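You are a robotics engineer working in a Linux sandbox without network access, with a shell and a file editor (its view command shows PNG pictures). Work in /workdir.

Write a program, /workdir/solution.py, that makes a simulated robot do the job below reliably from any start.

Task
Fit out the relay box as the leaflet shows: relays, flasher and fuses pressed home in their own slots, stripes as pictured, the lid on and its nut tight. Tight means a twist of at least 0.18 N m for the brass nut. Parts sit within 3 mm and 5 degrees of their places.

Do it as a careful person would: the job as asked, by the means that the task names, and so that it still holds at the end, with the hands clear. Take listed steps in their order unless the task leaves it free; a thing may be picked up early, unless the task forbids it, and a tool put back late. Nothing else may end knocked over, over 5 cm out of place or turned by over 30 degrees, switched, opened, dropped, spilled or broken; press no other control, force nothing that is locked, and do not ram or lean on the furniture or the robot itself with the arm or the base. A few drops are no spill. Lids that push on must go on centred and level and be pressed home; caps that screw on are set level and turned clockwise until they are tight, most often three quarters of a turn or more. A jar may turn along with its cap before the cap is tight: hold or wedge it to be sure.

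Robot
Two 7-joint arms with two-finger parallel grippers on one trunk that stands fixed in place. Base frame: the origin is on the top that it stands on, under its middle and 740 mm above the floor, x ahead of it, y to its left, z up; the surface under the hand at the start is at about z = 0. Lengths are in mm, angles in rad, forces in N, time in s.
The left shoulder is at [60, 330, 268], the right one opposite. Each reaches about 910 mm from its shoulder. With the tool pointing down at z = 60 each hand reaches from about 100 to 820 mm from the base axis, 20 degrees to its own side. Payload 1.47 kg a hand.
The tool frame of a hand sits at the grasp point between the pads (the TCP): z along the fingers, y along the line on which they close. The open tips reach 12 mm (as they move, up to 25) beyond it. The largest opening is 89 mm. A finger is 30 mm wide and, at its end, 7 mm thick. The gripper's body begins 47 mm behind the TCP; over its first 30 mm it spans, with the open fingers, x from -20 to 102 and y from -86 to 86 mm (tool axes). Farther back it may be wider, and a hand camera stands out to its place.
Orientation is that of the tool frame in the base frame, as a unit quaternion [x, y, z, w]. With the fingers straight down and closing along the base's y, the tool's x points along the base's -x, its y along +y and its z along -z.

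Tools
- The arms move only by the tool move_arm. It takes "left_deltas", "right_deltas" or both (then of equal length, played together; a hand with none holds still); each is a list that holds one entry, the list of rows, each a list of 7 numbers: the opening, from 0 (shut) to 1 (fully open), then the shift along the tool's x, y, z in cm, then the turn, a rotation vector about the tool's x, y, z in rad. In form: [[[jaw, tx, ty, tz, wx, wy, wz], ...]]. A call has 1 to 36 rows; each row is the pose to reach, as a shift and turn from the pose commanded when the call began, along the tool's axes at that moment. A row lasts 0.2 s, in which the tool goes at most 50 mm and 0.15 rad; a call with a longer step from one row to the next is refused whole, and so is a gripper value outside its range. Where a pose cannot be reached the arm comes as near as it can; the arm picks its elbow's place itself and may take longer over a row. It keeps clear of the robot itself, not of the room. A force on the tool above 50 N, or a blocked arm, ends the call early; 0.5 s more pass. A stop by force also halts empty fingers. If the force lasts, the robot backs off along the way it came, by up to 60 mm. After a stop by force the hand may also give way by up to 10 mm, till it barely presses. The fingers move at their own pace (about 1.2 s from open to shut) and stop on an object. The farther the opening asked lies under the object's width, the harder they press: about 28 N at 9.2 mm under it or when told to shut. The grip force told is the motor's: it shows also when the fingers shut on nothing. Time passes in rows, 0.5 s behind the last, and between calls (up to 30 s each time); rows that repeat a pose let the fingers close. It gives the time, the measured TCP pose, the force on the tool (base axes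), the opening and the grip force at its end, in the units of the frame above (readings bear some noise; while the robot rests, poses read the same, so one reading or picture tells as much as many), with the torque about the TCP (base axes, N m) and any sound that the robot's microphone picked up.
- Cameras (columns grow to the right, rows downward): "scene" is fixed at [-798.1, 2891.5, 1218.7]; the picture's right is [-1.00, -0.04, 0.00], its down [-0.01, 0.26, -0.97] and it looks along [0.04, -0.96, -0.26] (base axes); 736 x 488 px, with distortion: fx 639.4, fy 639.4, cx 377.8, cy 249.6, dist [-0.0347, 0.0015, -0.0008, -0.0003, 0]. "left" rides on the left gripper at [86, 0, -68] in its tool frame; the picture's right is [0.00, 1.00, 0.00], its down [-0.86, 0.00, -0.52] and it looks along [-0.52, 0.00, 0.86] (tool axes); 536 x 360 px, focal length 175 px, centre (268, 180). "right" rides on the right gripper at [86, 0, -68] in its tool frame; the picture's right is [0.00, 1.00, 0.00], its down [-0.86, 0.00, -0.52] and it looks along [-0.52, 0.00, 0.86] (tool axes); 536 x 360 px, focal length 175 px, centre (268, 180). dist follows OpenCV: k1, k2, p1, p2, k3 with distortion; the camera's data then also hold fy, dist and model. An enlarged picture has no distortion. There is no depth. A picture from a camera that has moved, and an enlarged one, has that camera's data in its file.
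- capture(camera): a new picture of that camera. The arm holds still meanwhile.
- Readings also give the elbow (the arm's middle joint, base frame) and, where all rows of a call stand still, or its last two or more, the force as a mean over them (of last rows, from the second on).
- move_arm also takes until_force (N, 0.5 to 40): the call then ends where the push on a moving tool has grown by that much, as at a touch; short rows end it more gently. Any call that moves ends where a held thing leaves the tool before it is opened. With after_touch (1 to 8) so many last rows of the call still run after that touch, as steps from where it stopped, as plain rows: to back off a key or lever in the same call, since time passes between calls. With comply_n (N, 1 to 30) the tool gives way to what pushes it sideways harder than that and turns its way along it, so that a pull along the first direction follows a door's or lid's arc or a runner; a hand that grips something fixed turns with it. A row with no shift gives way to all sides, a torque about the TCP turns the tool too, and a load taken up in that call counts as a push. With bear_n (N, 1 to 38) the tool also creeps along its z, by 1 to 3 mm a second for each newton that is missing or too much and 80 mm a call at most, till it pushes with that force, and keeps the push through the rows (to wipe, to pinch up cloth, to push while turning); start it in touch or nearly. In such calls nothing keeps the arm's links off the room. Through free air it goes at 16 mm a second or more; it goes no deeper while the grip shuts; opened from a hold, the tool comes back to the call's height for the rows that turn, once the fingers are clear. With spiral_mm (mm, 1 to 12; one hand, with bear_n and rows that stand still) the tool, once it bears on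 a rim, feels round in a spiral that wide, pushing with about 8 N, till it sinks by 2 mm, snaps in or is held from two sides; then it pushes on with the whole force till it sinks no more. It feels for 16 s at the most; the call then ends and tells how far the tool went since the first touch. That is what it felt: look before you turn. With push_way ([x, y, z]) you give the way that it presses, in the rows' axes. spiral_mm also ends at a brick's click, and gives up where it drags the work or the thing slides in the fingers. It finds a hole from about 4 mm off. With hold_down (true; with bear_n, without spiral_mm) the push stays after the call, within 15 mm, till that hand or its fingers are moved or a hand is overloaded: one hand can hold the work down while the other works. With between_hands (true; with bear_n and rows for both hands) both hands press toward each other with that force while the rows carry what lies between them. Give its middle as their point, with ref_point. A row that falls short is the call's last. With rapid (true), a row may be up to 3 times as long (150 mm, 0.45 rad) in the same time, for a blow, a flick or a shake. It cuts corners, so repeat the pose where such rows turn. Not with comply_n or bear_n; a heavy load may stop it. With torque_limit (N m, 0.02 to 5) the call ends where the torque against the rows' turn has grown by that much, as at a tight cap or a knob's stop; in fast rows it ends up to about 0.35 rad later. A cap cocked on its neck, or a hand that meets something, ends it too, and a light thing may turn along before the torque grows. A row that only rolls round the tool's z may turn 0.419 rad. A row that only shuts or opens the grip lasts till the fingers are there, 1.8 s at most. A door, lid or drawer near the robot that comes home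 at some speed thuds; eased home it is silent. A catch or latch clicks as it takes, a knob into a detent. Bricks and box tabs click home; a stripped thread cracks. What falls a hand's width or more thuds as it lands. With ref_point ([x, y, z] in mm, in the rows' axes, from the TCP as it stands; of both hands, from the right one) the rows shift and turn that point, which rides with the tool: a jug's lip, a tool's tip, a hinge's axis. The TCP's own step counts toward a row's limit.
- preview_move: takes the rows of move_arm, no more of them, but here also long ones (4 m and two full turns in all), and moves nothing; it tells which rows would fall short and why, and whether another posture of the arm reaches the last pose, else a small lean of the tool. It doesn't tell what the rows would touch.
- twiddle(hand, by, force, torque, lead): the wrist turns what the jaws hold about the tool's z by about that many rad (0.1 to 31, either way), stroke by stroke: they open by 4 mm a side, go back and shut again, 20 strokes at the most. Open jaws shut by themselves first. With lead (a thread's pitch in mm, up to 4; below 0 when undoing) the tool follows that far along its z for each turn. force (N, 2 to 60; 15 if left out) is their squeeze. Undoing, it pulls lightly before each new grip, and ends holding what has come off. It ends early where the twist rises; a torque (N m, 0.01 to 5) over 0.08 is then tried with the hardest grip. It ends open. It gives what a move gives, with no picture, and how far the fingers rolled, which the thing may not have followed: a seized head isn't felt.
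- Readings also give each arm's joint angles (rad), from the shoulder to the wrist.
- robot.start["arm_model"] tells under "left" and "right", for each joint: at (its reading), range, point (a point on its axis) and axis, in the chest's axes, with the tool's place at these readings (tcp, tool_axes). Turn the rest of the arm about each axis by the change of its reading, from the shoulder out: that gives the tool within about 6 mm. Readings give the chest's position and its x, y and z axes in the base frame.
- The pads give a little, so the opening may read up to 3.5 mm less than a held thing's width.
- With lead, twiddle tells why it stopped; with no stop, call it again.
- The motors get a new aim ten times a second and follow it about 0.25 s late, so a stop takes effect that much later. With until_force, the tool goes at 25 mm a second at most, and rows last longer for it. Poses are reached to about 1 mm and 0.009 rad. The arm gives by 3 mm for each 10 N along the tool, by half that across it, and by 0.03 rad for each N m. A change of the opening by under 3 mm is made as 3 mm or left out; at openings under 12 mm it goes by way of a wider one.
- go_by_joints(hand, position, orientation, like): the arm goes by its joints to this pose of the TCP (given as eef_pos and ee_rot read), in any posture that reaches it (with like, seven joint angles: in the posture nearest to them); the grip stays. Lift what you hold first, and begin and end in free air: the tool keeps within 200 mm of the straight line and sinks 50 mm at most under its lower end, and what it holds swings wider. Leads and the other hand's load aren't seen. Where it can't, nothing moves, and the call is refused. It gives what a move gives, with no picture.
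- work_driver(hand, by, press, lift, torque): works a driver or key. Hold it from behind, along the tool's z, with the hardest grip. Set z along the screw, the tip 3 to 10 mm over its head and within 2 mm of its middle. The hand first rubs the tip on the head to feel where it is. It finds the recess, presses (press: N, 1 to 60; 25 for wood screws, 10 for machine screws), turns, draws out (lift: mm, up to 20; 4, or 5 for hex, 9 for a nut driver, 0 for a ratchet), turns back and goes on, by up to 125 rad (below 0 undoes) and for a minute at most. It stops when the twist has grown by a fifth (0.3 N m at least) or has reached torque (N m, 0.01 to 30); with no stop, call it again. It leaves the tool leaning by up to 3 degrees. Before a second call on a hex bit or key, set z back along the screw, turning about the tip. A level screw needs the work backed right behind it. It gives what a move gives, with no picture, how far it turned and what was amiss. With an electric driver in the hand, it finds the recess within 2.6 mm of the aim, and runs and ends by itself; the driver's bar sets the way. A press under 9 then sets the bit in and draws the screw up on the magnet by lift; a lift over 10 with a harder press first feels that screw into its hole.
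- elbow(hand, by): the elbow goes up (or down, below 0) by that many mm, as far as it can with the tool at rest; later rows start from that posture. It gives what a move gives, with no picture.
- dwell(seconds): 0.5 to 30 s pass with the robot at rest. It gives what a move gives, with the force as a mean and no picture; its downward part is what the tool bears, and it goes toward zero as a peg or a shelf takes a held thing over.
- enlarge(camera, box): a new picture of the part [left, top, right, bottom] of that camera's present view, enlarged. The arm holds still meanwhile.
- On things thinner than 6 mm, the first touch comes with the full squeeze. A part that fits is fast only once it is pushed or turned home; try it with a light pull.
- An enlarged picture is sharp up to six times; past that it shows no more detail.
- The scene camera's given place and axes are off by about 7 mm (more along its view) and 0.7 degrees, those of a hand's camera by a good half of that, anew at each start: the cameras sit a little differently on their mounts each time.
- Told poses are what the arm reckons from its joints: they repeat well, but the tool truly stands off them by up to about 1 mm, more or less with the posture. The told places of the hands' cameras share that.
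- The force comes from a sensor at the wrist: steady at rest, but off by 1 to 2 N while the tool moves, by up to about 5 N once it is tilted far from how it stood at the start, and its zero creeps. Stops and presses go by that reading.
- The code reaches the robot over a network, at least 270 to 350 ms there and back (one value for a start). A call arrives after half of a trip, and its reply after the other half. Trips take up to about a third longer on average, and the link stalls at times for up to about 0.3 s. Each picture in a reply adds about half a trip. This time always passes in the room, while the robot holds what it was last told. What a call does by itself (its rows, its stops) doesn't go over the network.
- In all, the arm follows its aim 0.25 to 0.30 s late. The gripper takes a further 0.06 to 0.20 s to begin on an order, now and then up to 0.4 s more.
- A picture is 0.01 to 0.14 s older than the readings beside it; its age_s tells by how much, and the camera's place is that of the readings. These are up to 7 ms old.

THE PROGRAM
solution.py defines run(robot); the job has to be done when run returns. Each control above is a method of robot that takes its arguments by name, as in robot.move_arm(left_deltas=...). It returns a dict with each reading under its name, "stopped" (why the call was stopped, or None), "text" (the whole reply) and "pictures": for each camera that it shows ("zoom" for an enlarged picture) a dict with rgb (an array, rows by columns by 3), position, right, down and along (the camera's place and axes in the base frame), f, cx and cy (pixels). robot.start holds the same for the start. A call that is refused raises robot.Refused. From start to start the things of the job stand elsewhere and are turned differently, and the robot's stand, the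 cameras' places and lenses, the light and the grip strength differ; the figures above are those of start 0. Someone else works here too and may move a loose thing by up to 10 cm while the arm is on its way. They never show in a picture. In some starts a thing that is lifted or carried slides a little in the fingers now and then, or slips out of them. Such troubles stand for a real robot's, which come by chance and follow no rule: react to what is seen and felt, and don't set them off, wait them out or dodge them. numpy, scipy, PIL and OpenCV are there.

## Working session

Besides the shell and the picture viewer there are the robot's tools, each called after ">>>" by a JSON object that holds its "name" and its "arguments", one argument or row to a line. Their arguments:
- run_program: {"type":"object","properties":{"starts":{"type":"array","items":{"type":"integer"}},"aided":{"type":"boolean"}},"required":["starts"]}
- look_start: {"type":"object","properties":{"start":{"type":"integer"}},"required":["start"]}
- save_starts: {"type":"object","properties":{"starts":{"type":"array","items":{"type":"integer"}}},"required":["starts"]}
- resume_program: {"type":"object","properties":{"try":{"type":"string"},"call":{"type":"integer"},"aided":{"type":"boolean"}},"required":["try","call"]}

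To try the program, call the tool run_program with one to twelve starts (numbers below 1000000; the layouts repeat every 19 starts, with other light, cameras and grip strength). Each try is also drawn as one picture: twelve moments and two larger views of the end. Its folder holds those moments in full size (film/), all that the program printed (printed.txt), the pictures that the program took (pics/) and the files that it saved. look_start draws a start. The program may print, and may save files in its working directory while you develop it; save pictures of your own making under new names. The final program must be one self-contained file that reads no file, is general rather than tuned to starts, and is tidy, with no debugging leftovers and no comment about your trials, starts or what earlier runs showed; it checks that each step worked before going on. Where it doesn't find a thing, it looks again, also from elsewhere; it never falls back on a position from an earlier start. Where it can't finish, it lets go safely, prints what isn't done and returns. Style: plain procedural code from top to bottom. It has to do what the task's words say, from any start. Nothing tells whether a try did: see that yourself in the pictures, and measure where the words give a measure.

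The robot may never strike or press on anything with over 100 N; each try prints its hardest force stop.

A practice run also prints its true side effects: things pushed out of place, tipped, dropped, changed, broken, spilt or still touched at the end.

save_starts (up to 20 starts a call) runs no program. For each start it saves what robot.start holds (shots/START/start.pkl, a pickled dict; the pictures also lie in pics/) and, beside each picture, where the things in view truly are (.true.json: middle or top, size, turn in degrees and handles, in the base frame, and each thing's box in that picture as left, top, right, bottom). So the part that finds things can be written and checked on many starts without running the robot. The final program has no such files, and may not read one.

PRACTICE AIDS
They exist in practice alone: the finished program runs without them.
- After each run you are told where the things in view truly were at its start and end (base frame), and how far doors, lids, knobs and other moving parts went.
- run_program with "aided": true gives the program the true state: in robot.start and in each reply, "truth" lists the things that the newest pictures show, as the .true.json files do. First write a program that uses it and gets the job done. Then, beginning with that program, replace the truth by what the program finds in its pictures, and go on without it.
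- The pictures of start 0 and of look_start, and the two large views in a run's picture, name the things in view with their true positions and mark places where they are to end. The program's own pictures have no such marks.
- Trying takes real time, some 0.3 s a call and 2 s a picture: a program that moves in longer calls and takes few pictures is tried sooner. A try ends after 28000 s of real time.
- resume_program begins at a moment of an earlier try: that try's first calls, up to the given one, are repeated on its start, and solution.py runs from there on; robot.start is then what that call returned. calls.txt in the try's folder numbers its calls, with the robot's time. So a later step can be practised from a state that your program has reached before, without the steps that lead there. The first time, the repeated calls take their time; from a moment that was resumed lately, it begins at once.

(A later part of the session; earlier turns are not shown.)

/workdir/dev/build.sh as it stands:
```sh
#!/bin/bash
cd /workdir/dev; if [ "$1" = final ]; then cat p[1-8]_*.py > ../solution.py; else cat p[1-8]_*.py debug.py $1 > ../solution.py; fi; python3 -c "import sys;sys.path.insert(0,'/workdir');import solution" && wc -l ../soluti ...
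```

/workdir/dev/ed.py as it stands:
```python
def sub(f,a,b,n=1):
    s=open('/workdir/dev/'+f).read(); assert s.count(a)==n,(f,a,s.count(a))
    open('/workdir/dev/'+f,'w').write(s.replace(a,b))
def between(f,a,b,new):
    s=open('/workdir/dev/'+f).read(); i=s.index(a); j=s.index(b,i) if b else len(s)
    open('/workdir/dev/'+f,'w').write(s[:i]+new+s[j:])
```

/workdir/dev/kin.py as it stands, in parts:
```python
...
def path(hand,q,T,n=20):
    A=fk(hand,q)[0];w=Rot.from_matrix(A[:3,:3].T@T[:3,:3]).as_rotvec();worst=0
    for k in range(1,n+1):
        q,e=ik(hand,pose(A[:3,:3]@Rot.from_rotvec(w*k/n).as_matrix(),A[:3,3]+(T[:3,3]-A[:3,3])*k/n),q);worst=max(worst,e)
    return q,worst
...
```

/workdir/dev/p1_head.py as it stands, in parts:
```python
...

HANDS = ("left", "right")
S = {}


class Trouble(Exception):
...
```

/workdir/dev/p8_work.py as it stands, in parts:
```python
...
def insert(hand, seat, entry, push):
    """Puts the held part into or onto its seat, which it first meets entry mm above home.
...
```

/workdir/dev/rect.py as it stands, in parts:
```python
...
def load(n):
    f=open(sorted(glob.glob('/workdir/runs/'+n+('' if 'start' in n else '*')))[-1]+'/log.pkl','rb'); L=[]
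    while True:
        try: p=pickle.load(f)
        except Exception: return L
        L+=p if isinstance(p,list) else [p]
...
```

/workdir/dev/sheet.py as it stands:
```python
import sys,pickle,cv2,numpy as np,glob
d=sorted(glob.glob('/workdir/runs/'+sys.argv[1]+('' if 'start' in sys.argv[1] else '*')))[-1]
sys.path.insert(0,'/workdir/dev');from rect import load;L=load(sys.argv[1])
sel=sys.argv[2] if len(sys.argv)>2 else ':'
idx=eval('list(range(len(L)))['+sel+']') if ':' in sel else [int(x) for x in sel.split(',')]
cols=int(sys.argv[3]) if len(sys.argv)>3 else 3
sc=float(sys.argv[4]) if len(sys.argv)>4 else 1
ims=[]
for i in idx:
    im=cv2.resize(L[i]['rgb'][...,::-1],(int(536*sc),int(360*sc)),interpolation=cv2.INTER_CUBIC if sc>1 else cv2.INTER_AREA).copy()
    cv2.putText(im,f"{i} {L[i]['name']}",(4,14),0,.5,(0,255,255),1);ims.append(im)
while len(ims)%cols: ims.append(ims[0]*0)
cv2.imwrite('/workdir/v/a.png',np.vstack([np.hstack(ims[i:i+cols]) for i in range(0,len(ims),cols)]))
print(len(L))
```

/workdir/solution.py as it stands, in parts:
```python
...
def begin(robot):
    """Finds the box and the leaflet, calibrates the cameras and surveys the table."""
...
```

>>> {"name": "run_program", "arguments": {
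  "starts": [58,59,60,61,62,63]
}}

```text
start 58: the program ran to its end; ended at 1912 s after 943 calls; force stops 0; side effects: none; picture: runs/034_start58/film.png
truly, at the start (base frame, mm): clear lid middle [293.0, -279.0, 43.0], turned 29.0 degrees; blade fuse middle [251.0, 33.0, 17.0], turned -2.0 degrees; blade fuse middle [308.0, 200.0, 17.0], turned -35.0 degrees; blade fuse middle [317.0, 304.0, 17.0], turned 14.0 degrees; blade fuse middle [442.0, 286.0, 17.0], turned 9.0 degrees; blade fuse middle [406.0, 291.0, 17.0], turned -160.0 degrees; blade fuse middle [410.0, 239.0, 17.0], turned -44.0 degrees; lamp relay middle [362.0, 275.0, 38.0], turned -90.0 degrees; lamp relay middle [362.0, 107.0, 38.0], turned 0.0 degrees; horn relay middle [362.0, 219.0, 38.0], turned -180.0 degrees; flasher can middle [362.0, 163.0, 41.0], turned -90.0 degrees; brass nut middle [208.0, -62.0, 20.0], turned -97.0 degrees; wiring leaflet middle [567.0, -31.0, 133.0], turned -90.0 degrees; ignition coil box middle [302.0, 425.0, 28.0], turned -84.0 degrees; relay box middle [347.0, -50.0, 69.0], turned -90.0 degrees; brake cylinder middle [202.0, 420.0, 23.0], turned -102.0 degrees
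truly, at the end (base frame, mm): clear lid middle [349.0, -49.0, 80.0], turned 90.0 degrees; blade fuse middle [326.0, 23.0, 63.0], turned -90.0 degrees; blade fuse middle [326.0, -6.0, 63.0], turned 90.0 degrees; blade fuse middle [326.0, -35.0, 63.0], turned 90.0 degrees; blade fuse middle [326.0, -64.0, 63.0], turned 90.0 degrees; blade fuse middle [326.0, -93.0, 63.0], turned 90.0 degrees; blade fuse middle [326.0, -122.0, 63.0], turned 90.0 degrees; lamp relay middle [377.0, 19.0, 66.0], turned -90.0 degrees; lamp relay middle [377.0, -27.0, 66.0], turned -91.0 degrees; horn relay middle [377.0, -73.0, 66.0], turned -90.0 degrees; flasher can middle [377.0, -119.0, 69.0], turned -90.0 degrees; brass nut middle [348.0, -50.0, 118.0], turned -89.0 degrees; red tape gun middle [315.0, -525.0, 29.0], turned 0.0 degrees; ignition coil box middle [302.0, 425.0, 28.0], turned -84.0 degrees; brake cylinder middle [202.0, 420.0, 23.0], turned -102.0 degrees
The relay box is fitted out.

start 59: the program ran to its end; ended at 1512 s after 800 calls; force stops 0; side effects: none; picture: runs/034_start59/film.png
truly, at the start (base frame, mm): clear lid middle [265.0, -237.0, 43.0], turned 161.0 degrees; blade fuse middle [420.0, 309.0, 17.0], turned -56.0 degrees; blade fuse middle [237.0, 380.0, 35.0], turned -90.0 degrees; blade fuse middle [310.0, 373.0, 17.0], turned -63.0 degrees; blade fuse middle [400.0, 416.0, 17.0], turned 96.0 degrees; blade fuse middle [414.0, 351.0, 17.0], turned -34.0 degrees; blade fuse middle [313.0, 274.0, 17.0], turned 135.0 degrees; lamp relay middle [362.0, 375.0, 38.0], turned -90.0 degrees; lamp relay middle [362.0, 207.0, 38.0], turned 0.0 degrees; horn relay middle [362.0, 319.0, 38.0], turned -180.0 degrees; flasher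 can middle [362.0, 263.0, 41.0], turned -90.0 degrees; relay box middle [347.0, 50.0, 69.0], turned -90.0 degrees; wiring leaflet middle [573.0, -7.0, 133.0], turned -92.0 degrees; wiring board middle [312.0, 50.0, 15.0], turned -90.0 degrees; ignition coil box middle [302.0, 525.0, 28.0], turned -84.0 degrees; brake cylinder middle [202.0, 520.0, 23.0], turned -102.0 degrees
truly, at the end (base frame, mm): clear lid middle [347.0, 51.0, 80.0], turned -90.0 degrees; blade fuse middle [326.0, 123.0, 63.0], turned 90.0 degrees; blade fuse middle [326.0, 94.0, 63.0], turned -90.0 degrees; blade fuse middle [326.0, 7.0, 63.0], turned 90.0 degrees; blade fuse middle [326.0, 36.0, 63.0], turned 90.0 degrees; blade fuse middle [326.0, 65.0, 63.0], turned 90.0 degrees; blade fuse middle [326.0, -22.0, 63.0], turned 90.0 degrees; lamp relay middle [377.0, 119.0, 66.0], turned -90.0 degrees; lamp relay middle [377.0, 73.0, 66.0], turned -91.0 degrees; horn relay middle [377.0, 27.0, 66.0], turned -90.0 degrees; flasher can middle [377.0, -19.0, 69.0], turned -90.0 degrees; brass nut middle [348.0, 50.0, 118.0], turned -137.0 degrees; ignition coil box middle [302.0, 525.0, 28.0], turned -84.0 degrees; red tape gun middle [315.0, -425.0, 29.0], turned 0.0 degrees; brake cylinder middle [202.0, 520.0, 23.0], turned -102.0 degrees
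The relay box is fitted out.

start 60: the program ran to its end; ended at 1642 s after 841 calls; force stops 0; side effects: none; picture: runs/034_start60/film.png
truly, at the start (base frame, mm): clear lid middle [358.0, -231.0, 43.0], turned 64.0 degrees; blade fuse middle [296.0, 296.0, 17.0], turned 59.0 degrees; blade fuse middle [428.0, 343.0, 17.0], turned -70.0 degrees; blade fuse middle [292.0, 358.0, 17.0], turned 88.0 degrees; blade fuse middle [420.0, 277.0, 17.0], turned -26.0 degrees; blade fuse middle [247.0, 160.0, 17.0], turned -131.0 degrees; blade fuse middle [237.0, 236.0, 35.0], turned -90.0 degrees; lamp relay middle [362.0, 375.0, 38.0], turned -90.0 degrees; lamp relay middle [362.0, 207.0, 38.0], turned 0.0 degrees; horn relay middle [362.0, 319.0, 38.0], turned -180.0 degrees; flasher can middle [362.0, 263.0, 41.0], turned -90.0 degrees; brass nut middle [167.0, -32.0, 12.0], turned 24.0 degrees; wiring leaflet middle [567.0, 152.0, 133.0], turned -89.0 degrees; ignition coil box middle [302.0, 525.0, 28.0], turned -84.0 degrees; relay box middle [347.0, 50.0, 69.0], turned -90.0 degrees; brake cylinder middle [202.0, 520.0, 23.0], turned -102.0 degrees
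truly, at the end (base frame, mm): clear lid middle [349.0, 51.0, 80.0], turned 90.0 degrees; blade fuse middle [326.0, 123.0, 63.0], turned 90.0 degrees; blade fuse middle [326.0, 94.0, 63.0], turned 90.0 degrees; blade fuse middle [326.0, 7.0, 63.0], turned 90.0 degrees; blade fuse middle [326.0, 36.0, 63.0], turned 90.0 degrees; blade fuse middle [326.0, 65.0, 63.0], turned 90.0 degrees; blade fuse middle [326.0, -22.0, 63.0], turned -90.0 degrees; lamp relay middle [377.0, 119.0, 66.0], turned -90.0 degrees; lamp relay middle [377.0, 73.0, 66.0], turned -90.0 degrees; horn relay middle [377.0, 27.0, 66.0], turned -90.0 degrees; flasher can middle [377.0, -19.0, 69.0], turned -90.0 degrees; brass nut middle [348.0, 50.0, 119.0], turned -11.0 degrees; ignition coil box middle [302.0, 525.0, 28.0], turned -84.0 degrees; red tape gun middle [315.0, -425.0, 29.0], turned 0.0 degrees; brake cylinder middle [202.0, 520.0, 23.0], turned -102.0 degrees
The relay box is fitted out.

start 61: the program ran to its end; ended at 1649 s after 874 calls; force stops 0; side effects: none; picture: runs/034_start61/film.png
truly, at the start (base frame, mm): clear lid middle [320.0, -179.0, 43.0], turned -20.0 degrees; blade fuse middle [409.0, 381.0, 17.0], turned -123.0 degrees; blade fuse middle [409.0, 329.0, 17.0], turned -35.0 degrees; blade fuse middle [322.0, 423.0, 17.0], turned 88.0 degrees; blade fuse middle [247.0, 110.0, 17.0], turned 9.0 degrees; blade fuse middle [445.0, 362.0, 17.0], turned 17.0 degrees; blade fuse middle [299.0, 349.0, 17.0], turned 10.0 degrees; lamp relay middle [362.0, 375.0, 38.0], turned -90.0 degrees; lamp relay middle [362.0, 207.0, 38.0], turned 0.0 degrees; horn relay middle [362.0, 319.0, 38.0], turned -180.0 degrees; flasher can middle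 [362.0, 263.0, 41.0], turned -90.0 degrees; brass nut middle [184.0, 51.0, 20.0], turned -16.0 degrees; relay box middle [347.0, 50.0, 69.0], turned -90.0 degrees; wiring leaflet middle [580.0, -4.0, 133.0], turned -91.0 degrees; wiring board middle [312.0, 50.0, 15.0], turned -90.0 degrees; ignition coil box middle [302.0, 525.0, 28.0], turned -84.0 degrees
truly, at the end (base frame, mm): clear lid middle [349.0, 51.0, 80.0], turned 90.0 degrees; blade fuse middle [326.0, 123.0, 63.0], turned 90.0 degrees; blade fuse middle [326.0, 94.0, 63.0], turned 90.0 degrees; blade fuse middle [326.0, 7.0, 63.0], turned -90.0 degrees; blade fuse middle [326.0, 36.0, 63.0], turned 90.0 degrees; blade fuse middle [326.0, 65.0, 63.0], turned -90.0 degrees; blade fuse middle [326.0, -22.0, 63.0], turned 90.0 degrees; lamp relay middle [377.0, 119.0, 66.0], turned -90.0 degrees; lamp relay middle [377.0, 73.0, 66.0], turned -91.0 degrees; horn relay middle [377.0, 27.0, 66.0], turned -90.0 degrees; flasher can middle [377.0, -19.0, 69.0], turned -90.0 degrees; brass nut middle [348.0, 50.0, 119.0], turned -4.0 degrees; ignition coil box middle [302.0, 525.0, 28.0], turned -84.0 degrees; red tape gun middle [315.0, -425.0, 29.0], turned 0.0 degrees; brake cylinder middle [202.0, 520.0, 23.0], turned -102.0 degrees
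The relay box is fitted out.

start 62: the program ran to its end; ended at 1611 s after 865 calls; force stops 0; side effects: none; picture: runs/034_start62/film.png
truly, at the start (base frame, mm): clear lid middle [307.0, -263.0, 43.0], turned -90.0 degrees; blade fuse middle [406.0, 350.0, 10.0], turned 0.0 degrees; blade fuse middle [355.0, 351.0, 17.0], turned -53.0 degrees; blade fuse middle [239.0, 223.0, 17.0], turned -117.0 degrees; blade fuse middle [269.0, 312.0, 17.0], turned 50.0 degrees; blade fuse middle [188.0, 111.0, 17.0], turned -58.0 degrees; blade fuse middle [193.0, 64.0, 17.0], turned 133.0 degrees; lamp relay middle [312.0, 325.0, 38.0], turned -90.0 degrees; lamp relay middle [312.0, 157.0, 38.0], turned 0.0 degrees; horn relay middle [312.0, 269.0, 38.0], turned -180.0 degrees; flasher can middle [312.0, 213.0, 41.0], turned -90.0 degrees; brass nut middle [154.0, -126.0, 20.0], turned -117.0 degrees; wiring leaflet middle [525.0, -39.0, 133.0], turned -91.0 degrees; relay box middle [297.0, 0.0, 69.0], turned -90.0 degrees; ignition coil box middle [252.0, 475.0, 28.0], turned -84.0 degrees; disc sander plug middle [750.0, 142.0, 200.0], turned 180.0 degrees
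truly, at the end (base frame, mm): clear lid middle [299.0, 1.0, 80.0], turned -90.0 degrees; blade fuse middle [276.0, 73.0, 63.0], turned 90.0 degrees; blade fuse middle [276.0, 44.0, 63.0], turned -90.0 degrees; blade fuse middle [276.0, 15.0, 63.0], turned 90.0 degrees; blade fuse middle [276.0, -14.0, 63.0], turned 90.0 degrees; blade fuse middle [276.0, -43.0, 63.0], turned 90.0 degrees; blade fuse middle [276.0, -72.0, 63.0], turned 90.0 degrees; lamp relay middle [327.0, 69.0, 66.0], turned -91.0 degrees; lamp relay middle [327.0, 23.0, 66.0], turned -90.0 degrees; horn relay middle [327.0, -23.0, 66.0], turned -90.0 degrees; flasher can middle [327.0, -69.0, 69.0], turned -91.0 degrees; brass nut middle [298.0, 0.0, 118.0], turned -141.0 degrees; red tape gun middle [265.0, -475.0, 29.0], turned 0.0 degrees; ignition coil box middle [252.0, 475.0, 28.0], turned -84.0 degrees; brake cylinder middle [152.0, 470.0, 23.0], turned -102.0 degrees
The relay box is fitted out.

start 63: the program ran to its end; ended at 1750 s after 919 calls; force stops 0; side effects: none; picture: runs/034_start63/film.png
truly, at the start (base frame, mm): clear lid middle [272.0, -341.0, 43.0], turned -80.0 degrees; blade fuse middle [266.0, 228.0, 17.0], turned 161.0 degrees; blade fuse middle [233.0, 288.0, 17.0], turned -59.0 degrees; blade fuse middle [188.0, -17.0, 17.0], turned 30.0 degrees; blade fuse middle [196.0, -84.0, 17.0], turned -95.0 degrees; blade fuse middle [270.0, 185.0, 17.0], turned -63.0 degrees; blade fuse middle [385.0, 232.0, 17.0], turned -15.0 degrees; lamp relay middle [312.0, 275.0, 38.0], turned -90.0 degrees; lamp relay middle [312.0, 107.0, 38.0], turned 0.0 degrees; horn relay middle [312.0, 219.0, 38.0], turned -180.0 degrees; flasher can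 middle [312.0, 163.0, 41.0], turned -90.0 degrees; wiring leaflet middle [522.0, -68.0, 133.0], turned -88.0 degrees; relay box middle [297.0, -50.0, 69.0], turned -90.0 degrees; wiring board middle [262.0, -50.0, 15.0], turned -90.0 degrees; disc sander plug middle [750.0, 92.0, 200.0], turned 180.0 degrees
truly, at the end (base frame, mm): clear lid middle [298.0, -50.0, 80.0], turned -90.0 degrees; blade fuse middle [276.0, 22.0, 63.0], turned 90.0 degrees; blade fuse middle [276.0, -7.0, 63.0], turned -90.0 degrees; blade fuse middle [276.0, -94.0, 63.0], turned 90.0 degrees; blade fuse middle [276.0, -65.0, 63.0], turned -90.0 degrees; blade fuse middle [276.0, -36.0, 63.0], turned -90.0 degrees; blade fuse middle [276.0, -123.0, 63.0], turned 90.0 degrees; lamp relay middle [327.0, 19.0, 66.0], turned -90.0 degrees; lamp relay middle [327.0, -27.0, 66.0], turned -89.0 degrees; horn relay middle [327.0, -73.0, 66.0], turned -90.0 degrees; flasher can middle [327.0, -119.0, 69.0], turned -90.0 degrees; brass nut middle [298.0, -50.0, 119.0], turned -123.0 degrees; red tape gun middle [265.0, -525.0, 29.0], turned 0.0 degrees; ignition coil box middle [252.0, 425.0, 28.0], turned -84.0 degrees; brake cylinder middle [152.0, 420.0, 23.0], turned -102.0 degrees
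While fitting the orange fuse, the fingers missed the orange fuse.
While fitting the orange fuse, the fingers missed the orange fuse.
While fitting the blue fuse, the blue fuse is not where it was.
The relay box is fitted out.
```

```bash
cd /workdir; grep -h '\*' runs/034_start63/notes.txt | sed -n '/STEP fitting the orange/,/STEP fitting the yellow/p;/STEP fitting the blue/,/STEP fitting the yellow/p' | sed -e 's/  */ /g' | cut -c1-140; for r in runs/034_*; do grep -h '\*top' $r/notes.txt | awk '{printf "%s ", $4}'; grep -h 'twiddle' $r/notes.txt | tail -1 | grep -c 'torque asked for'; done; python3 - <<'E'
import sys;sys.path.insert(0,'/workdir/dev')
from rect import load
import cv2,numpy as np
L=load('034_start63')
print([(i,p['name'],p['hand'][0]) for i,p in enumerate(L)][-22:])
E
ls runs/007* runs/00[1-5]* -d; ls v | head -30
```

```text
[546 #324] *STEP fitting the orange fuse
[560 #332] *examine orange fuse [231. 294. 19.] -> orange fuse [232. 294. 16.] z[-0.01 1. 0. ] m0.97 9.6s
[580 #339] *TROUBLE in pick_up the fingers missed the orange fuse
[590 #347] *examine orange fuse [232. 294. 17.] -> orange fuse [232. 294. 16.] z[-0.01 1. 0. ] m0.97 7.9s
[619 #355] *TROUBLE in pick_up the fingers missed the orange fuse
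[637 #365] *examine orange fuse [232. 294. 17.] -> orange fuse [232. 285. 16.] z[-0.02 1. -0. ] m0.93 8.3s
[664 #372] *nudge orange fuse [232. 285. 16.] z[-0.02 1. -0. ] m0.93 True orange fuse [246. 237. 16.] z[-0.02 1. -0. ] m2.00 1s
[673 #379] *examine orange fuse [246. 237. 16.] -> orange fuse [240. 242. 16.] z[-0.16 0.99 0. ] m0.89 10.2s
[700 #388] *picked orange fuse l lay cost 3.6 w34 gap4.5 [246.8 236. 38.1] l0 c-171
[728 #402] *examine orange fuse [ 357. -224. 18.] -> orange fuse [ 359. -223. 16.] z[-0.87 0.5 -0. ] m0.95 1.3s
[749 #411] *picked orange fuse r pass cost 2.5 w29 gap4.5 [ 374.3 -232.2 37.5] l0 c-30
[801 #450] *inserted snaps 6
[813 #459] *top 0.0 snaps 6
[813 #459] *STEP fitting the yellow fuse
[974 #552] *STEP fitting the blue fuse
[985 #559] *examine blue fuse [197. -81. 18.] -> blue fuse [199. -79. 16.] z[0.63 0.78 0. ] m0.81 7.0s
[1004 #565] *TROUBLE in pick_up the blue fuse is not where it was
[1017 #573] *examine blue fuse [199. -79. 16.] -> blue fuse [ 162. -123. 16.] z[0.64 0.77 0. ] m0.66 11.5s
[1039 #580] *examine blue fuse [ 162. -123. 16.] -> blue fuse [ 163. -123. 16.] z[ 0.63 0.77 -0. ] m0.90 3.9s
[1060 #589] *picked blue fuse r pass cost 2.3 w29 gap4.5 [ 151.3 -136.7 37.5] l0 c-129
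[1112 #627] *inserted snaps 8
[1125 #637] *top -0.1 snaps 8
[1125 #637] *STEP fitting the yellow fuse
0.1 0.3 0.3 0.2 0.7 0.2 0.3 0.3 0.2 0.3 0.1 0.1 1
0.3 0.8 0.7 0.5 0.1 0.5 0.1 0.0 0.2 0.4 0.1 0.2 1
0.9 1.0 1.0 0.7 0.6 0.6 0.8 0.6 0.5 0.7 0.6 0.7 1
0.4 0.5 0.6 0.4 1.1 0.8 1.2 0.9 0.4 0.8 0.8 0.5 1
0.4 0.4 0.6 0.3 0.9 0.3 1.3 0.5 0.8 1.4 0.8 1.0 1
0.1 0.0 -0.2 0.1 0.5 0.0 -0.2 -0.1 0.5 0.5 0.4 0.5 1
[(156, 'measure_grip', 'l'), (157, 'close_views', 'r'), (158, 'close_views', 'r'), (159, 'pick_up', 'r'), (160, 'measure_grip', 'r'), (161, 'measure_grip', 'r'), (162, 'measure_grip', 'l'), (163, 'measure_grip', 'r'), (164, 'measure_grip', 'r'), (165, 'measure_grip', 'l'), (166, 'close_views', 'r'), (167, 'close_views', 'r'), (168, 'pick_up', 'r'), (169, 'close_views', 'r'), (170, 'close_views', 'r'), (171, 'pick_up', 'r'), (172, 'measure_grip', 'r'), (173, 'measure_grip', 'r'), (174, 'measure_grip', 'l'), (175, 'measure_grip', 'r'), (176, 'measure_grip', 'r'), (177, 'measure_grip', 'l')]
runs/002_start1
runs/003_start0
runs/004_start0
runs/005_start1
runs/005_start10
runs/005_start12
runs/005_start9
runs/007_start0
runs/007_start13
runs/007_start14
a.png
m0.png
m1.png
m2.png
m3.png
new.txt
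old.txt
```

```bash
cd /workdir && awk -F'[#\\]]' '($2>=334 && $2<=340) || ($2>=350 && $2<=356)' runs/034_start63/notes.txt | sed -e 's/  */ /g' | cut -c1-330; python3 - <<'E'
import sys;sys.path.insert(0,'/workdir/dev')
from rect import load
for r in ('002_start1','003_start0','005_start1'):
    try:
        L=load(r); print(r,[(i,p['name']) for i,p in enumerate(L) if 'leaf' in p['name']])
    except Exception as e: print(r,e)
E
ls runs/002_start1 runs/002_start1/pics | head -40
```

```text
[574 #334] mv13 l [242.8 288.3 116.4] l0 c-179 F [0.3, 0.1, 0.4] w 43.6 g 0.1 q 0.1 -1.0 0.1 3.1 0.1 1.1 0.2 
[576 #335] mv1 l [242.3 287.7 92.2] l0 c-179 F [0.3, -0.1, 0.6] w 43.6 g 0.1 q 0.1 -1.0 0.3 3.2 0.3 1.0 0.1 {'until_force': 8}
[576 #336] pic 72 l pick_up
[578 #337] mv21 l [242.4 287.4 87.5] l0 c-179 F [0.1, -0.1, 0.6] w 43.6 g 0.0 q -0.0 -1.0 0.4 3.2 0.4 1.0 -0.0 {'until_force': 6} left hand out of reach, approached as far as the arm can: row 3 (row 3: the arm would meet the robot's body; short by 5.0 mm and 0.0 rad)
[579 #338] mv1 l [242.6 287.4 88.6] l0 c-179 F [0.3, 0.1, 0.6] w 43.6 g 0.0 q -0.0 -1.0 0.4 3.2 0.4 1.0 -0.0 
[580 #339] mv1 l [242.5 287.4 88.5] l0 c-179 F [0.2, 0.1, 0.5] w 43.6 g 0.0 q -0.0 -1.0 0.4 3.2 0.4 1.0 -0.0 
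[580 #339] *TROUBLE in pick_up the fingers missed the orange fuse
[582 #340] mv2 l [242.4 288.3 139.1] l0 c-179 F [0.3, -0.1, 0.8] w 43.6 g 0.0 q -0.1 -1.1 0.4 3.1 0.3 1.2 -0.0 
[609 #350] mv2 l [277.6 288.8 78.1] l45 c0 F [0.6, 0.5, 0.9] w 43.1 g 0.0 q 1.8 -0.9 -1.7 2.4 -0.5 1.5 -2.4 {'until_force': 8}
[609 #351] pic 75 l pick_up
[615 #352] mv21 l [240.5 288.4 42.1] l45 c0 F [0.6, 0.5, 0.9] w 43.1 g 0.1 q 1.8 -0.9 -1.8 2.5 -0.6 1.4 -2.4 {'until_force': 6}
[616 #353] mv2 l [238.5 287.7 39.7] l45 c0 F [0.7, 0.8, 1.0] w 43.1 g 0.0 q 1.8 -0.9 -1.8 2.5 -0.6 1.4 -2.4 {'until_force': 6}
[618 #354] mv1 l [239.2 288.4 41.4] l45 c1 F [0.8, 0.5, 4.4] w 22.0 g 28.3 q 1.8 -0.9 -1.8 2.5 -0.6 1.4 -2.4 
[619 #355] mv1 l [239.2 288.1 40.2] l45 c1 F [0.5, 0.5, 0.9] w 42.9 g 0.0 q 1.8 -0.9 -1.8 2.5 -0.6 1.4 -2.4 
[619 #355] *TROUBLE in pick_up the fingers missed the orange fuse
[620 #356] mv2 l [273.9 287.9 75.7] l45 c1 F [0.8, 0.8, 0.9] w 42.9 g 0.0 q 1.8 -0.9 -1.7 2.4 -0.5 1.5 -2.4 
002_start1 [Errno 2] No such file or directory: '/workdir/runs/002_start1/log.pkl'
003_start0 [Errno 2] No such file or directory: '/workdir/runs/003_start0/log.pkl'
005_start1 []
runs/002_start1:
pics

runs/002_start1/pics:
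000_left.json
000_left.png
000_right.json
000_right.png
000_scene.json
000_scene.png
```

```bash
cd /workdir && python3 - <<'E'
import sys,glob;sys.path.insert(0,'/workdir/dev')
from rect import load
import cv2,numpy as np
L=load('034_start63')
print([(i,p['name'],p['hand'][0]) for i,p in enumerate(L)][:6])
print(sorted(glob.glob('runs/00[34]_start0/pics/*.png'))[:40])
E
python3 dev/sheet.py 034_start63 1,2,156,160,162,177 3 0.95
```

```text
[(0, 'find_box', 'l'), (1, 'begin', 'l'), (2, 'begin', 'r'), (3, 'calibrate_camera', 'r'), (4, 'calibrate_camera', 'r'), (5, 'calibrate_camera', 'r')]
['runs/003_start0/pics/000_left.png', 'runs/003_start0/pics/000_right.png', 'runs/003_start0/pics/000_scene.png', 'runs/003_start0/pics/001_zoom.png', 'runs/003_start0/pics/002_zoom.png', 'runs/003_start0/pics/003_zoom.png', 'runs/003_start0/pics/004_zoom.png', 'runs/003_start0/pics/005_zoom.png', 'runs/003_start0/pics/006_left.png', 'runs/004_start0/pics/000_left.png', 'runs/004_start0/pics/000_right.png', 'runs/004_start0/pics/000_scene.png', 'runs/004_start0/pics/004_zoom.png', 'runs/004_start0/pics/005_zoom.png', 'runs/004_start0/pics/007_zoom.png', 'runs/004_start0/pics/010_zoom.png', 'runs/004_start0/pics/013_zoom.png', 'runs/004_start0/pics/015_zoom.png', 'runs/004_start0/pics/020_left.png', 'runs/004_start0/pics/021_zoom.png', 'runs/004_start0/pics/033_right.png', 'runs/004_start0/pics/034_zoom.png', 'runs/004_start0/pics/037_zoom.png', 'runs/004_start0/pics/039_zoom.png', 'runs/004_start0/pics/042_zoom.png', 'runs/004_start0/pics/044_zoom.png']
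178
```

View /workdir/v/a.png

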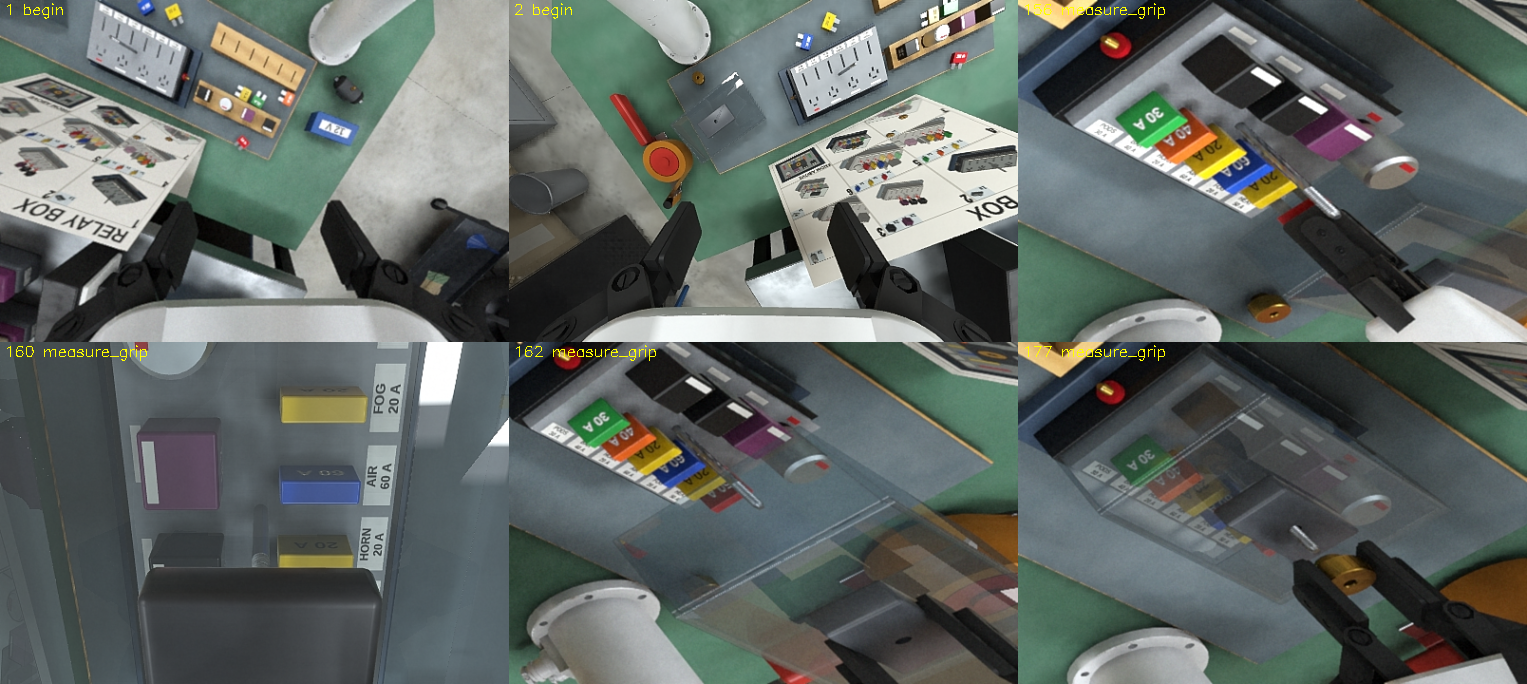

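```bash
cd /workdir && dev/build.sh final && awk 'length>100{print FILENAME": "FNR}' solution.py; python3 - <<'E'
import ast,re,collections
s=open('/workdir/solution.py').read(); t=ast.parse(s)
names=collections.Counter(n.id for n in ast.walk(t) if isinstance(n,ast.Name) and isinstance(n.ctx,ast.Load))
top=[n.name for n in t.body if isinstance(n,(ast.FunctionDef,ast.ClassDef))]+[x.id for n in t.body if isinstance(n,ast.Assign) for g in n.targets for x in ast.walk(g) if isinstance(x,ast.Name)]
print('unused top:',[n for n in top if not names[n]]); print('dups:',[k for k,v in collections.Counter(top).items() if v>1])
for f in t.body:
    if isinstance(f,ast.FunctionDef):
        load={n.id for n in ast.walk(f) if isinstance(n,ast.Name) and isinstance(n.ctx,ast.Load)}
        st={n.id for n in ast.walk(f) if isinstance(n,ast.Name) and isinstance(n.ctx,ast.Store)}|{a.arg for a in f.args.args}
        u=st-load-{'_'}
        if u: print(f.name,'unused',u)
print('triple blank lines:',[s[:m.start()].count('\n')+1 for m in re.finditer(r'\n\n\n\n',s)])
print([l.strip()[:90] for l in s.split('\n') if re.search(r'open\(|pickle|truth|note\(|print\(|imwrite|\bstart \d|trial|earlier run',l)])
E
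grep -n 'hand=hand' solution.py; grep -n '^# ---' solution.py; grep -n -B3 '^# ---' solution.py | grep -v '^[0-9]*-$' | head -30
```

```text
1928 ../solution.py
unused top: ['run']
dups: []
triple blank lines: []
['print("While %s, %s." % (name, trouble))', 'print("Stopped, as %s. Not done: %s." % (trouble, ", ".join(step[1] for step in steps)))', 'print("The hands are not clear, as %s." % trouble)', 'print("The relay box is fitted out.")']
1123:        call("go_by_joints", hand=hand, position=T[:3, 3].tolist(), like=POSTURE,
1818:                S["fitted"].append(dict(held, T=S["box"] @ seat, hand=hand))
1869:        reply = call("twiddle", hand=hand, by=20, force=20, torque=NUT_TORQUE, lead=1)
20:# ---------------------------------------------------------------- poses
83:# ---------------------------------------------------------------- shapes
342:# ---------------------------------------------------------------- fitting shapes to pictures
565:# ---------------------------------------------------------------- finding parts
821:# ---------------------------------------------------------------- room to move
921:# ---------------------------------------------------------------- moving
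1131:# ---------------------------------------------------------------- looking
1307:# ---------------------------------------------------------------- choosing grips
1501:# ---------------------------------------------------------------- handling parts
1742:# ---------------------------------------------------------------- fitting parts
17-    """A step did not work out."""
20:# ---------------------------------------------------------------- poses
--
80-    return shift(*p) @ turn("z", yaw) @ turn("y", 180 + pitch)
83:# ---------------------------------------------------------------- shapes
--
340-NUT_TORQUE = 0.27
342:# ---------------------------------------------------------------- fitting shapes to pictures
--
562-    return box @ small([*x[6:9], 0, 0, x[9]])
565:# ---------------------------------------------------------------- finding parts
--
818-    return refine(views, LEAFLET, best(guesses, 1)[0], (5, 5, 1, 0.1, 1, 2), reaches=(4, 3, 2))
821:# ---------------------------------------------------------------- room to move
--
918-            + (190 - norm(wrists[:, :2], axis=1)).clip(0).sum() / 50)
921:# ---------------------------------------------------------------- moving
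--
1128-        raise Trouble("the %s hand has no way out" % hand)
1131:# ---------------------------------------------------------------- looking
--
1304-            raise Trouble("the %s is nowhere to be seen" % kind)
1307:# ---------------------------------------------------------------- choosing grips
--
1498-            yield cost + abs(yaw) / 100, shift(*place) @ turn("z", yaw) @ pose(R.as_matrix())
1501:# ---------------------------------------------------------------- handling parts
--
1739-    raise Trouble("the %s cannot be taken the right way up" % kind)
1742:# ---------------------------------------------------------------- fitting parts
```

```bash
cd /workdir && grep -l CRASH runs/*/notes.txt | tr '\n' ' '; python3 - <<'E'
exec(open('/workdir/dev/ed.py').read())
sub('p8_work.py','''dict(held, T=S["box"] @ seat, hand=hand)''','''dict(held, T=S["box"] @ seat)''')
sub('p1_head.py','''HANDS = ("left", "right")
S = {}
''','''HANDS = ("left", "right")
# What is known of the robot and of the things on the table; begin() fills it.
S = {}
''')
sub('p2_models.py','''NUT_TORQUE = 0.27
''','''# The twist to which the nut is tightened (N m), well over the 0.18 that counts as tight.
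NUT_TORQUE = 0.27

''')
E
dev/build.sh final && sed -n '1,20p;332,346p' solution.py && cp solution.py dev/final_v1.py; md5sum solution.py
```

```text
runs/009_start0/notes.txt runs/009_start9/notes.txt 1931 ../solution.py
"""Fits out the relay box: relays, flasher, fuses, lid and nut, in the leaflet's order.

Lengths are in mm.  Poses are 4 x 4 matrices in the base frame.  Each hand camera is first
calibrated on the box's deck; parts are then measured by fitting their edges in the pictures.
"""
import cv2
import numpy as np
from numpy.linalg import inv, norm
from scipy.optimize import least_squares
from scipy.spatial.transform import Rotation

HANDS = ("left", "right")
# What is known of the robot and of the things on the table; begin() fills it.
S = {}


class Trouble(Exception):
    """A step did not work out."""


         "nut": (NUT, (41, 6.5, 0.55, 2, 0.25, 2))}
# How brass looks where it mirrors the light, pale yellow or white, and how much each counts.
GLARES = [((56, 15, 0.17, 0.62, 1.1, 9), 0.75), ((0, 999, -1, 0.47, 1.25, 9), 0.55)]

# The leaflet's steps, with the seats counted from its left.
PLUGS = [*zip(["black relay", "black relay", "purple relay", "flasher"], RELAY_SEATS),
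         *zip(["green fuse", "orange fuse", "yellow fuse", "blue fuse", "yellow fuse", "red fuse"],
              FUSE_SEATS)]

# The twist to which the nut is tightened (N m), well over the 0.18 that counts as tight.
NUT_TORQUE = 0.27


# ---------------------------------------------------------------- fitting shapes to pictures

e7f18b41d6c2ee84e88c9b80557521fe  solution.py
```

>>> {"name": "run_program", "arguments": {
  "starts": [64,65,66,67,69,71]
}}

```text
start 64: the program ran to its end; ended at 1615 s after 865 calls; force stops 0; side effects: none; picture: runs/035_start64/film.png
truly, at the start (base frame, mm): clear lid middle [295.0, -243.0, 43.0], turned -174.0 degrees; blade fuse middle [364.0, 424.0, 17.0], turned 89.0 degrees; blade fuse middle [440.0, 404.0, 17.0], turned 6.0 degrees; blade fuse middle [413.0, 321.0, 17.0], turned -59.0 degrees; blade fuse middle [284.0, 344.0, 17.0], turned -78.0 degrees; blade fuse middle [315.0, 388.0, 17.0], turned 5.0 degrees; blade fuse middle [284.0, 408.0, 17.0], turned 46.0 degrees; lamp relay middle [362.0, 375.0, 38.0], turned -90.0 degrees; lamp relay middle [362.0, 207.0, 38.0], turned 0.0 degrees; horn relay middle [362.0, 319.0, 38.0], turned -180.0 degrees; flasher can middle [362.0, 263.0, 41.0], turned -90.0 degrees; brass nut middle [211.0, -93.0, 20.0], turned -82.0 degrees; ignition coil box middle [302.0, 525.0, 28.0], turned -84.0 degrees; brake cylinder middle [202.0, 520.0, 23.0], turned -102.0 degrees; wiring leaflet middle [567.0, 88.0, 133.0], turned -92.0 degrees; relay box middle [347.0, 50.0, 69.0], turned -90.0 degrees
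truly, at the end (base frame, mm): clear lid middle [349.0, 51.0, 80.0], turned -90.0 degrees; blade fuse middle [326.0, 123.0, 63.0], turned 90.0 degrees; blade fuse middle [326.0, 94.0, 63.0], turned 90.0 degrees; blade fuse middle [326.0, 65.0, 63.0], turned 90.0 degrees; blade fuse middle [326.0, 36.0, 63.0], turned 90.0 degrees; blade fuse middle [326.0, 7.0, 63.0], turned 90.0 degrees; blade fuse middle [326.0, -22.0, 63.0], turned 90.0 degrees; lamp relay middle [377.0, 120.0, 66.0], turned -91.0 degrees; lamp relay middle [377.0, 73.0, 66.0], turned -90.0 degrees; horn relay middle [377.0, 27.0, 66.0], turned -90.0 degrees; flasher can middle [377.0, -19.0, 69.0], turned -90.0 degrees; brass nut middle [348.0, 50.0, 118.0], turned -106.0 degrees; ignition coil box middle [302.0, 525.0, 28.0], turned -84.0 degrees; red tape gun middle [315.0, -425.0, 29.0], turned 0.0 degrees; brake cylinder middle [202.0, 520.0, 23.0], turned -102.0 degrees
While fitting the blue fuse, the blue fuse is not where it was.
The relay box is fitted out.

start 65: the program ran to its end; ended at 1502 s after 828 calls; force stops 0; side effects: none; picture: runs/035_start65/film.png
truly, at the start (base frame, mm): clear lid middle [357.0, -195.0, 43.0], turned -86.0 degrees; blade fuse middle [431.0, 356.0, 17.0], turned -62.0 degrees; blade fuse middle [338.0, 418.0, 17.0], turned 85.0 degrees; blade fuse middle [243.0, -38.0, 17.0], turned 80.0 degrees; blade fuse middle [421.0, 306.0, 17.0], turned 76.0 degrees; blade fuse middle [310.0, 282.0, 17.0], turned 36.0 degrees; blade fuse middle [419.0, 401.0, 17.0], turned 2.0 degrees; lamp relay middle [362.0, 375.0, 38.0], turned -90.0 degrees; lamp relay middle [362.0, 207.0, 38.0], turned 0.0 degrees; horn relay middle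 [362.0, 319.0, 38.0], turned -180.0 degrees; flasher can middle [362.0, 263.0, 41.0], turned -90.0 degrees; relay box middle [347.0, 50.0, 69.0], turned -90.0 degrees; wiring leaflet middle [576.0, 84.0, 133.0], turned -89.0 degrees; wiring board middle [312.0, 50.0, 15.0], turned -90.0 degrees; ignition coil box middle [302.0, 525.0, 28.0], turned -84.0 degrees; brake cylinder middle [202.0, 520.0, 23.0], turned -102.0 degrees
truly, at the end (base frame, mm): clear lid middle [348.0, 51.0, 80.0], turned -90.0 degrees; blade fuse middle [326.0, 123.0, 63.0], turned 90.0 degrees; blade fuse middle [326.0, 94.0, 63.0], turned 90.0 degrees; blade fuse middle [326.0, 7.0, 63.0], turned -90.0 degrees; blade fuse middle [326.0, 36.0, 63.0], turned 90.0 degrees; blade fuse middle [326.0, 65.0, 63.0], turned 90.0 degrees; blade fuse middle [326.0, -22.0, 63.0], turned 90.0 degrees; lamp relay middle [377.0, 119.0, 66.0], turned -90.0 degrees; lamp relay middle [377.0, 73.0, 66.0], turned -90.0 degrees; horn relay middle [377.0, 27.0, 66.0], turned -90.0 degrees; flasher can middle [377.0, -19.0, 69.0], turned -90.0 degrees; brass nut middle [348.0, 50.0, 119.0], turned 14.0 degrees; ignition coil box middle [302.0, 525.0, 28.0], turned -84.0 degrees; red tape gun middle [315.0, -425.0, 29.0], turned 0.0 degrees; brake cylinder middle [202.0, 520.0, 23.0], turned -102.0 degrees
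The relay box is fitted out.

start 66: the program ran to its end; ended at 1829 s after 932 calls; force stops 0; side effects: none; picture: runs/035_start66/film.png
truly, at the start (base frame, mm): clear lid middle [277.0, -331.0, 43.0], turned -4.0 degrees; blade fuse middle [199.0, -31.0, 17.0], turned 1.0 degrees; blade fuse middle [265.0, 286.0, 17.0], turned 70.0 degrees; blade fuse middle [287.0, 372.0, 17.0], turned 97.0 degrees; blade fuse middle [187.0, 294.0, 35.0], turned -90.0 degrees; blade fuse middle [248.0, 329.0, 17.0], turned -67.0 degrees; blade fuse middle [369.0, 361.0, 17.0], turned 72.0 degrees; lamp relay middle [312.0, 325.0, 38.0], turned -90.0 degrees; lamp relay middle [312.0, 157.0, 38.0], turned 0.0 degrees; horn relay middle [312.0, 269.0, 38.0], turned 180.0 degrees; flasher can middle [312.0, 213.0, 41.0], turned -90.0 degrees; brass nut middle [113.0, 23.0, 13.0], turned -88.0 degrees; wiring leaflet middle [513.0, 4.0, 133.0], turned -91.0 degrees; disc sander plug middle [750.0, 142.0, 200.0], turned 180.0 degrees; relay box middle [297.0, 0.0, 69.0], turned -90.0 degrees; cordless polisher middle [850.0, -101.0, 294.0], turned -180.0 degrees
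truly, at the end (base frame, mm): clear lid middle [298.0, 1.0, 80.0], turned 90.0 degrees; blade fuse middle [276.0, 72.0, 63.0], turned 90.0 degrees; blade fuse middle [276.0, 43.0, 63.0], turned -90.0 degrees; blade fuse middle [275.0, -44.0, 63.0], turned 90.0 degrees; blade fuse middle [276.0, -15.0, 63.0], turned -90.0 degrees; blade fuse middle [276.0, 14.0, 63.0], turned 90.0 degrees; blade fuse middle [276.0, -73.0, 63.0], turned -90.0 degrees; lamp relay middle [327.0, 69.0, 66.0], turned -90.0 degrees; lamp relay middle [327.0, 23.0, 66.0], turned -90.0 degrees; horn relay middle [327.0, -23.0, 66.0], turned -91.0 degrees; flasher can middle [327.0, -69.0, 69.0], turned -92.0 degrees; brass nut middle [298.0, 0.0, 118.0], turned 141.0 degrees; red tape gun middle [265.0, -475.0, 29.0], turned 0.0 degrees; ignition coil box middle [252.0, 475.0, 28.0], turned -84.0 degrees; brake cylinder middle [152.0, 470.0, 23.0], turned -102.0 degrees
While fitting the orange fuse, the fingers missed the orange fuse.
The relay box is fitted out.

start 67: the program ran to its end; ended at 1828 s after 934 calls; force stops 0; side effects: none; picture: runs/035_start67/film.png
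truly, at the start (base frame, mm): clear lid middle [294.0, -192.0, 43.0], turned 97.0 degrees; blade fuse middle [402.0, 412.0, 14.0], turned 0.0 degrees; blade fuse middle [270.0, 272.0, 17.0], turned 60.0 degrees; blade fuse middle [355.0, 295.0, 17.0], turned 58.0 degrees; blade fuse middle [239.0, 406.0, 17.0], turned -34.0 degrees; blade fuse middle [252.0, 319.0, 17.0], turned -44.0 degrees; blade fuse middle [406.0, 303.0, 14.0], turned -14.0 degrees; lamp relay middle [312.0, 375.0, 38.0], turned -90.0 degrees; lamp relay middle [312.0, 207.0, 38.0], turned 0.0 degrees; horn relay middle [312.0, 319.0, 38.0], turned -180.0 degrees; flasher can middle [312.0, 263.0, 41.0], turned -90.0 degrees; wiring leaflet middle [516.0, 19.0, 133.0], turned -90.0 degrees; relay box middle [297.0, 50.0, 69.0], turned -90.0 degrees; wiring board middle [262.0, 50.0, 15.0], turned -90.0 degrees; ignition coil box middle [252.0, 525.0, 28.0], turned -84.0 degrees; disc sander plug middle [750.0, 192.0, 200.0], turned 180.0 degrees
truly, at the end (base frame, mm): clear lid middle [299.0, 51.0, 80.0], turned 90.0 degrees; blade fuse middle [276.0, 123.0, 63.0], turned 90.0 degrees; blade fuse middle [276.0, 94.0, 63.0], turned 90.0 degrees; blade fuse middle [276.0, 7.0, 63.0], turned 90.0 degrees; blade fuse middle [276.0, 36.0, 63.0], turned 90.0 degrees; blade fuse middle [276.0, 65.0, 63.0], turned 90.0 degrees; blade fuse middle [276.0, -22.0, 63.0], turned 90.0 degrees; lamp relay middle [327.0, 119.0, 66.0], turned -90.0 degrees; lamp relay middle [327.0, 73.0, 66.0], turned -90.0 degrees; horn relay middle [327.0, 27.0, 66.0], turned -90.0 degrees; flasher can middle [327.0, -19.0, 69.0], turned -90.0 degrees; brass nut middle [298.0, 50.0, 119.0], turned 39.0 degrees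; ignition coil box middle [252.0, 525.0, 28.0], turned -84.0 degrees; red tape gun middle [265.0, -425.0, 29.0], turned 0.0 degrees; brake cylinder middle [152.0, 520.0, 23.0], turned -102.0 degrees
The relay box is fitted out.

start 69: the program ran to its end; ended at 1721 s after 904 calls; force stops 0; side effects: none; picture: runs/035_start69/film.png
truly, at the start (base frame, mm): clear lid middle [298.0, -309.0, 43.0], turned -176.0 degrees; blade fuse middle [463.0, 254.0, 10.0], turned -11.0 degrees; blade fuse middle [302.0, 233.0, 17.0], turned 37.0 degrees; blade fuse middle [298.0, 347.0, 17.0], turned -90.0 degrees; blade fuse middle [428.0, 313.0, 17.0], turned -97.0 degrees; blade fuse middle [287.0, 309.0, 17.0], turned -103.0 degrees; blade fuse middle [246.0, 37.0, 17.0], turned -109.0 degrees; lamp relay middle [362.0, 325.0, 38.0], turned -90.0 degrees; lamp relay middle [362.0, 157.0, 38.0], turned 0.0 degrees; horn relay middle [362.0, 269.0, 38.0], turned -180.0 degrees; flasher can middle [362.0, 213.0, 41.0], turned -90.0 degrees; brass nut middle [158.0, -147.0, 8.0], turned -90.0 degrees; relay box middle [347.0, 0.0, 69.0], turned -90.0 degrees; wiring board middle [312.0, 0.0, 15.0], turned -90.0 degrees; wiring leaflet middle [581.0, -31.0, 133.0], turned -90.0 degrees
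truly, at the end (base frame, mm): clear lid middle [349.0, 1.0, 80.0], turned -90.0 degrees; blade fuse middle [326.0, 72.0, 63.0], turned -90.0 degrees; blade fuse middle [326.0, 43.0, 63.0], turned -90.0 degrees; blade fuse middle [326.0, -44.0, 63.0], turned -90.0 degrees; blade fuse middle [326.0, -15.0, 63.0], turned 90.0 degrees; blade fuse middle [326.0, 14.0, 63.0], turned -90.0 degrees; blade fuse middle [326.0, -73.0, 63.0], turned 90.0 degrees; lamp relay middle [377.0, 69.0, 66.0], turned -90.0 degrees; lamp relay middle [377.0, 23.0, 66.0], turned -91.0 degrees; horn relay middle [377.0, -23.0, 66.0], turned -90.0 degrees; flasher can middle [377.0, -69.0, 69.0], turned -90.0 degrees; brass nut middle [348.0, 0.0, 118.0], turned -136.0 degrees; ignition coil box middle [302.0, 475.0, 28.0], turned -84.0 degrees; red tape gun middle [315.0, -475.0, 29.0], turned 0.0 degrees; brake cylinder middle [202.0, 470.0, 23.0], turned -102.0 degrees
The relay box is fitted out.

start 71: the program ran to its end; ended at 1625 s after 839 calls; force stops 0; side effects: none; picture: runs/035_start71/film.png
truly, at the start (base frame, mm): clear lid middle [357.0, -295.0, 43.0], turned -86.0 degrees; blade fuse middle [252.0, -8.0, 17.0], turned -54.0 degrees; blade fuse middle [297.0, 296.0, 17.0], turned 58.0 degrees; blade fuse middle [237.0, 100.0, 35.0], turned -90.0 degrees; blade fuse middle [241.0, -60.0, 17.0], turned -148.0 degrees; blade fuse middle [245.0, -125.0, 17.0], turned 4.0 degrees; blade fuse middle [284.0, 207.0, 17.0], turned 37.0 degrees; lamp relay middle [362.0, 275.0, 38.0], turned -90.0 degrees; lamp relay middle [362.0, 107.0, 38.0], turned 0.0 degrees; horn relay middle [362.0, 219.0, 38.0], turned -180.0 degrees; flasher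 can middle [362.0, 163.0, 41.0], turned -90.0 degrees; brass nut middle [190.0, -338.0, 20.0], turned -119.0 degrees; relay box middle [347.0, -50.0, 69.0], turned -90.0 degrees; wiring leaflet middle [573.0, -40.0, 133.0], turned -88.0 degrees; wiring board middle [312.0, -50.0, 15.0], turned -90.0 degrees; ignition coil box middle [302.0, 425.0, 28.0], turned -84.0 degrees
truly, at the end (base frame, mm): clear lid middle [349.0, -49.0, 80.0], turned -90.0 degrees; blade fuse middle [326.0, 22.0, 63.0], turned 90.0 degrees; blade fuse middle [326.0, -7.0, 63.0], turned 90.0 degrees; blade fuse middle [326.0, -36.0, 63.0], turned -90.0 degrees; blade fuse middle [326.0, -65.0, 63.0], turned 90.0 degrees; blade fuse middle [326.0, -94.0, 63.0], turned -90.0 degrees; blade fuse middle [325.0, -123.0, 63.0], turned 90.0 degrees; lamp relay middle [377.0, 19.0, 66.0], turned -90.0 degrees; lamp relay middle [377.0, -27.0, 66.0], turned -90.0 degrees; horn relay middle [377.0, -73.0, 66.0], turned -90.0 degrees; flasher can middle [377.0, -119.0, 69.0], turned -90.0 degrees; brass nut middle [348.0, -50.0, 118.0], turned -99.0 degrees; red tape gun middle [315.0, -525.0, 29.0], turned 0.0 degrees; ignition coil box middle [302.0, 425.0, 28.0], turned -84.0 degrees; brake cylinder middle [202.0, 420.0, 23.0], turned -102.0 degrees
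While fitting the green fuse, the green fuse is not where it was.
The relay box is fitted out.
```

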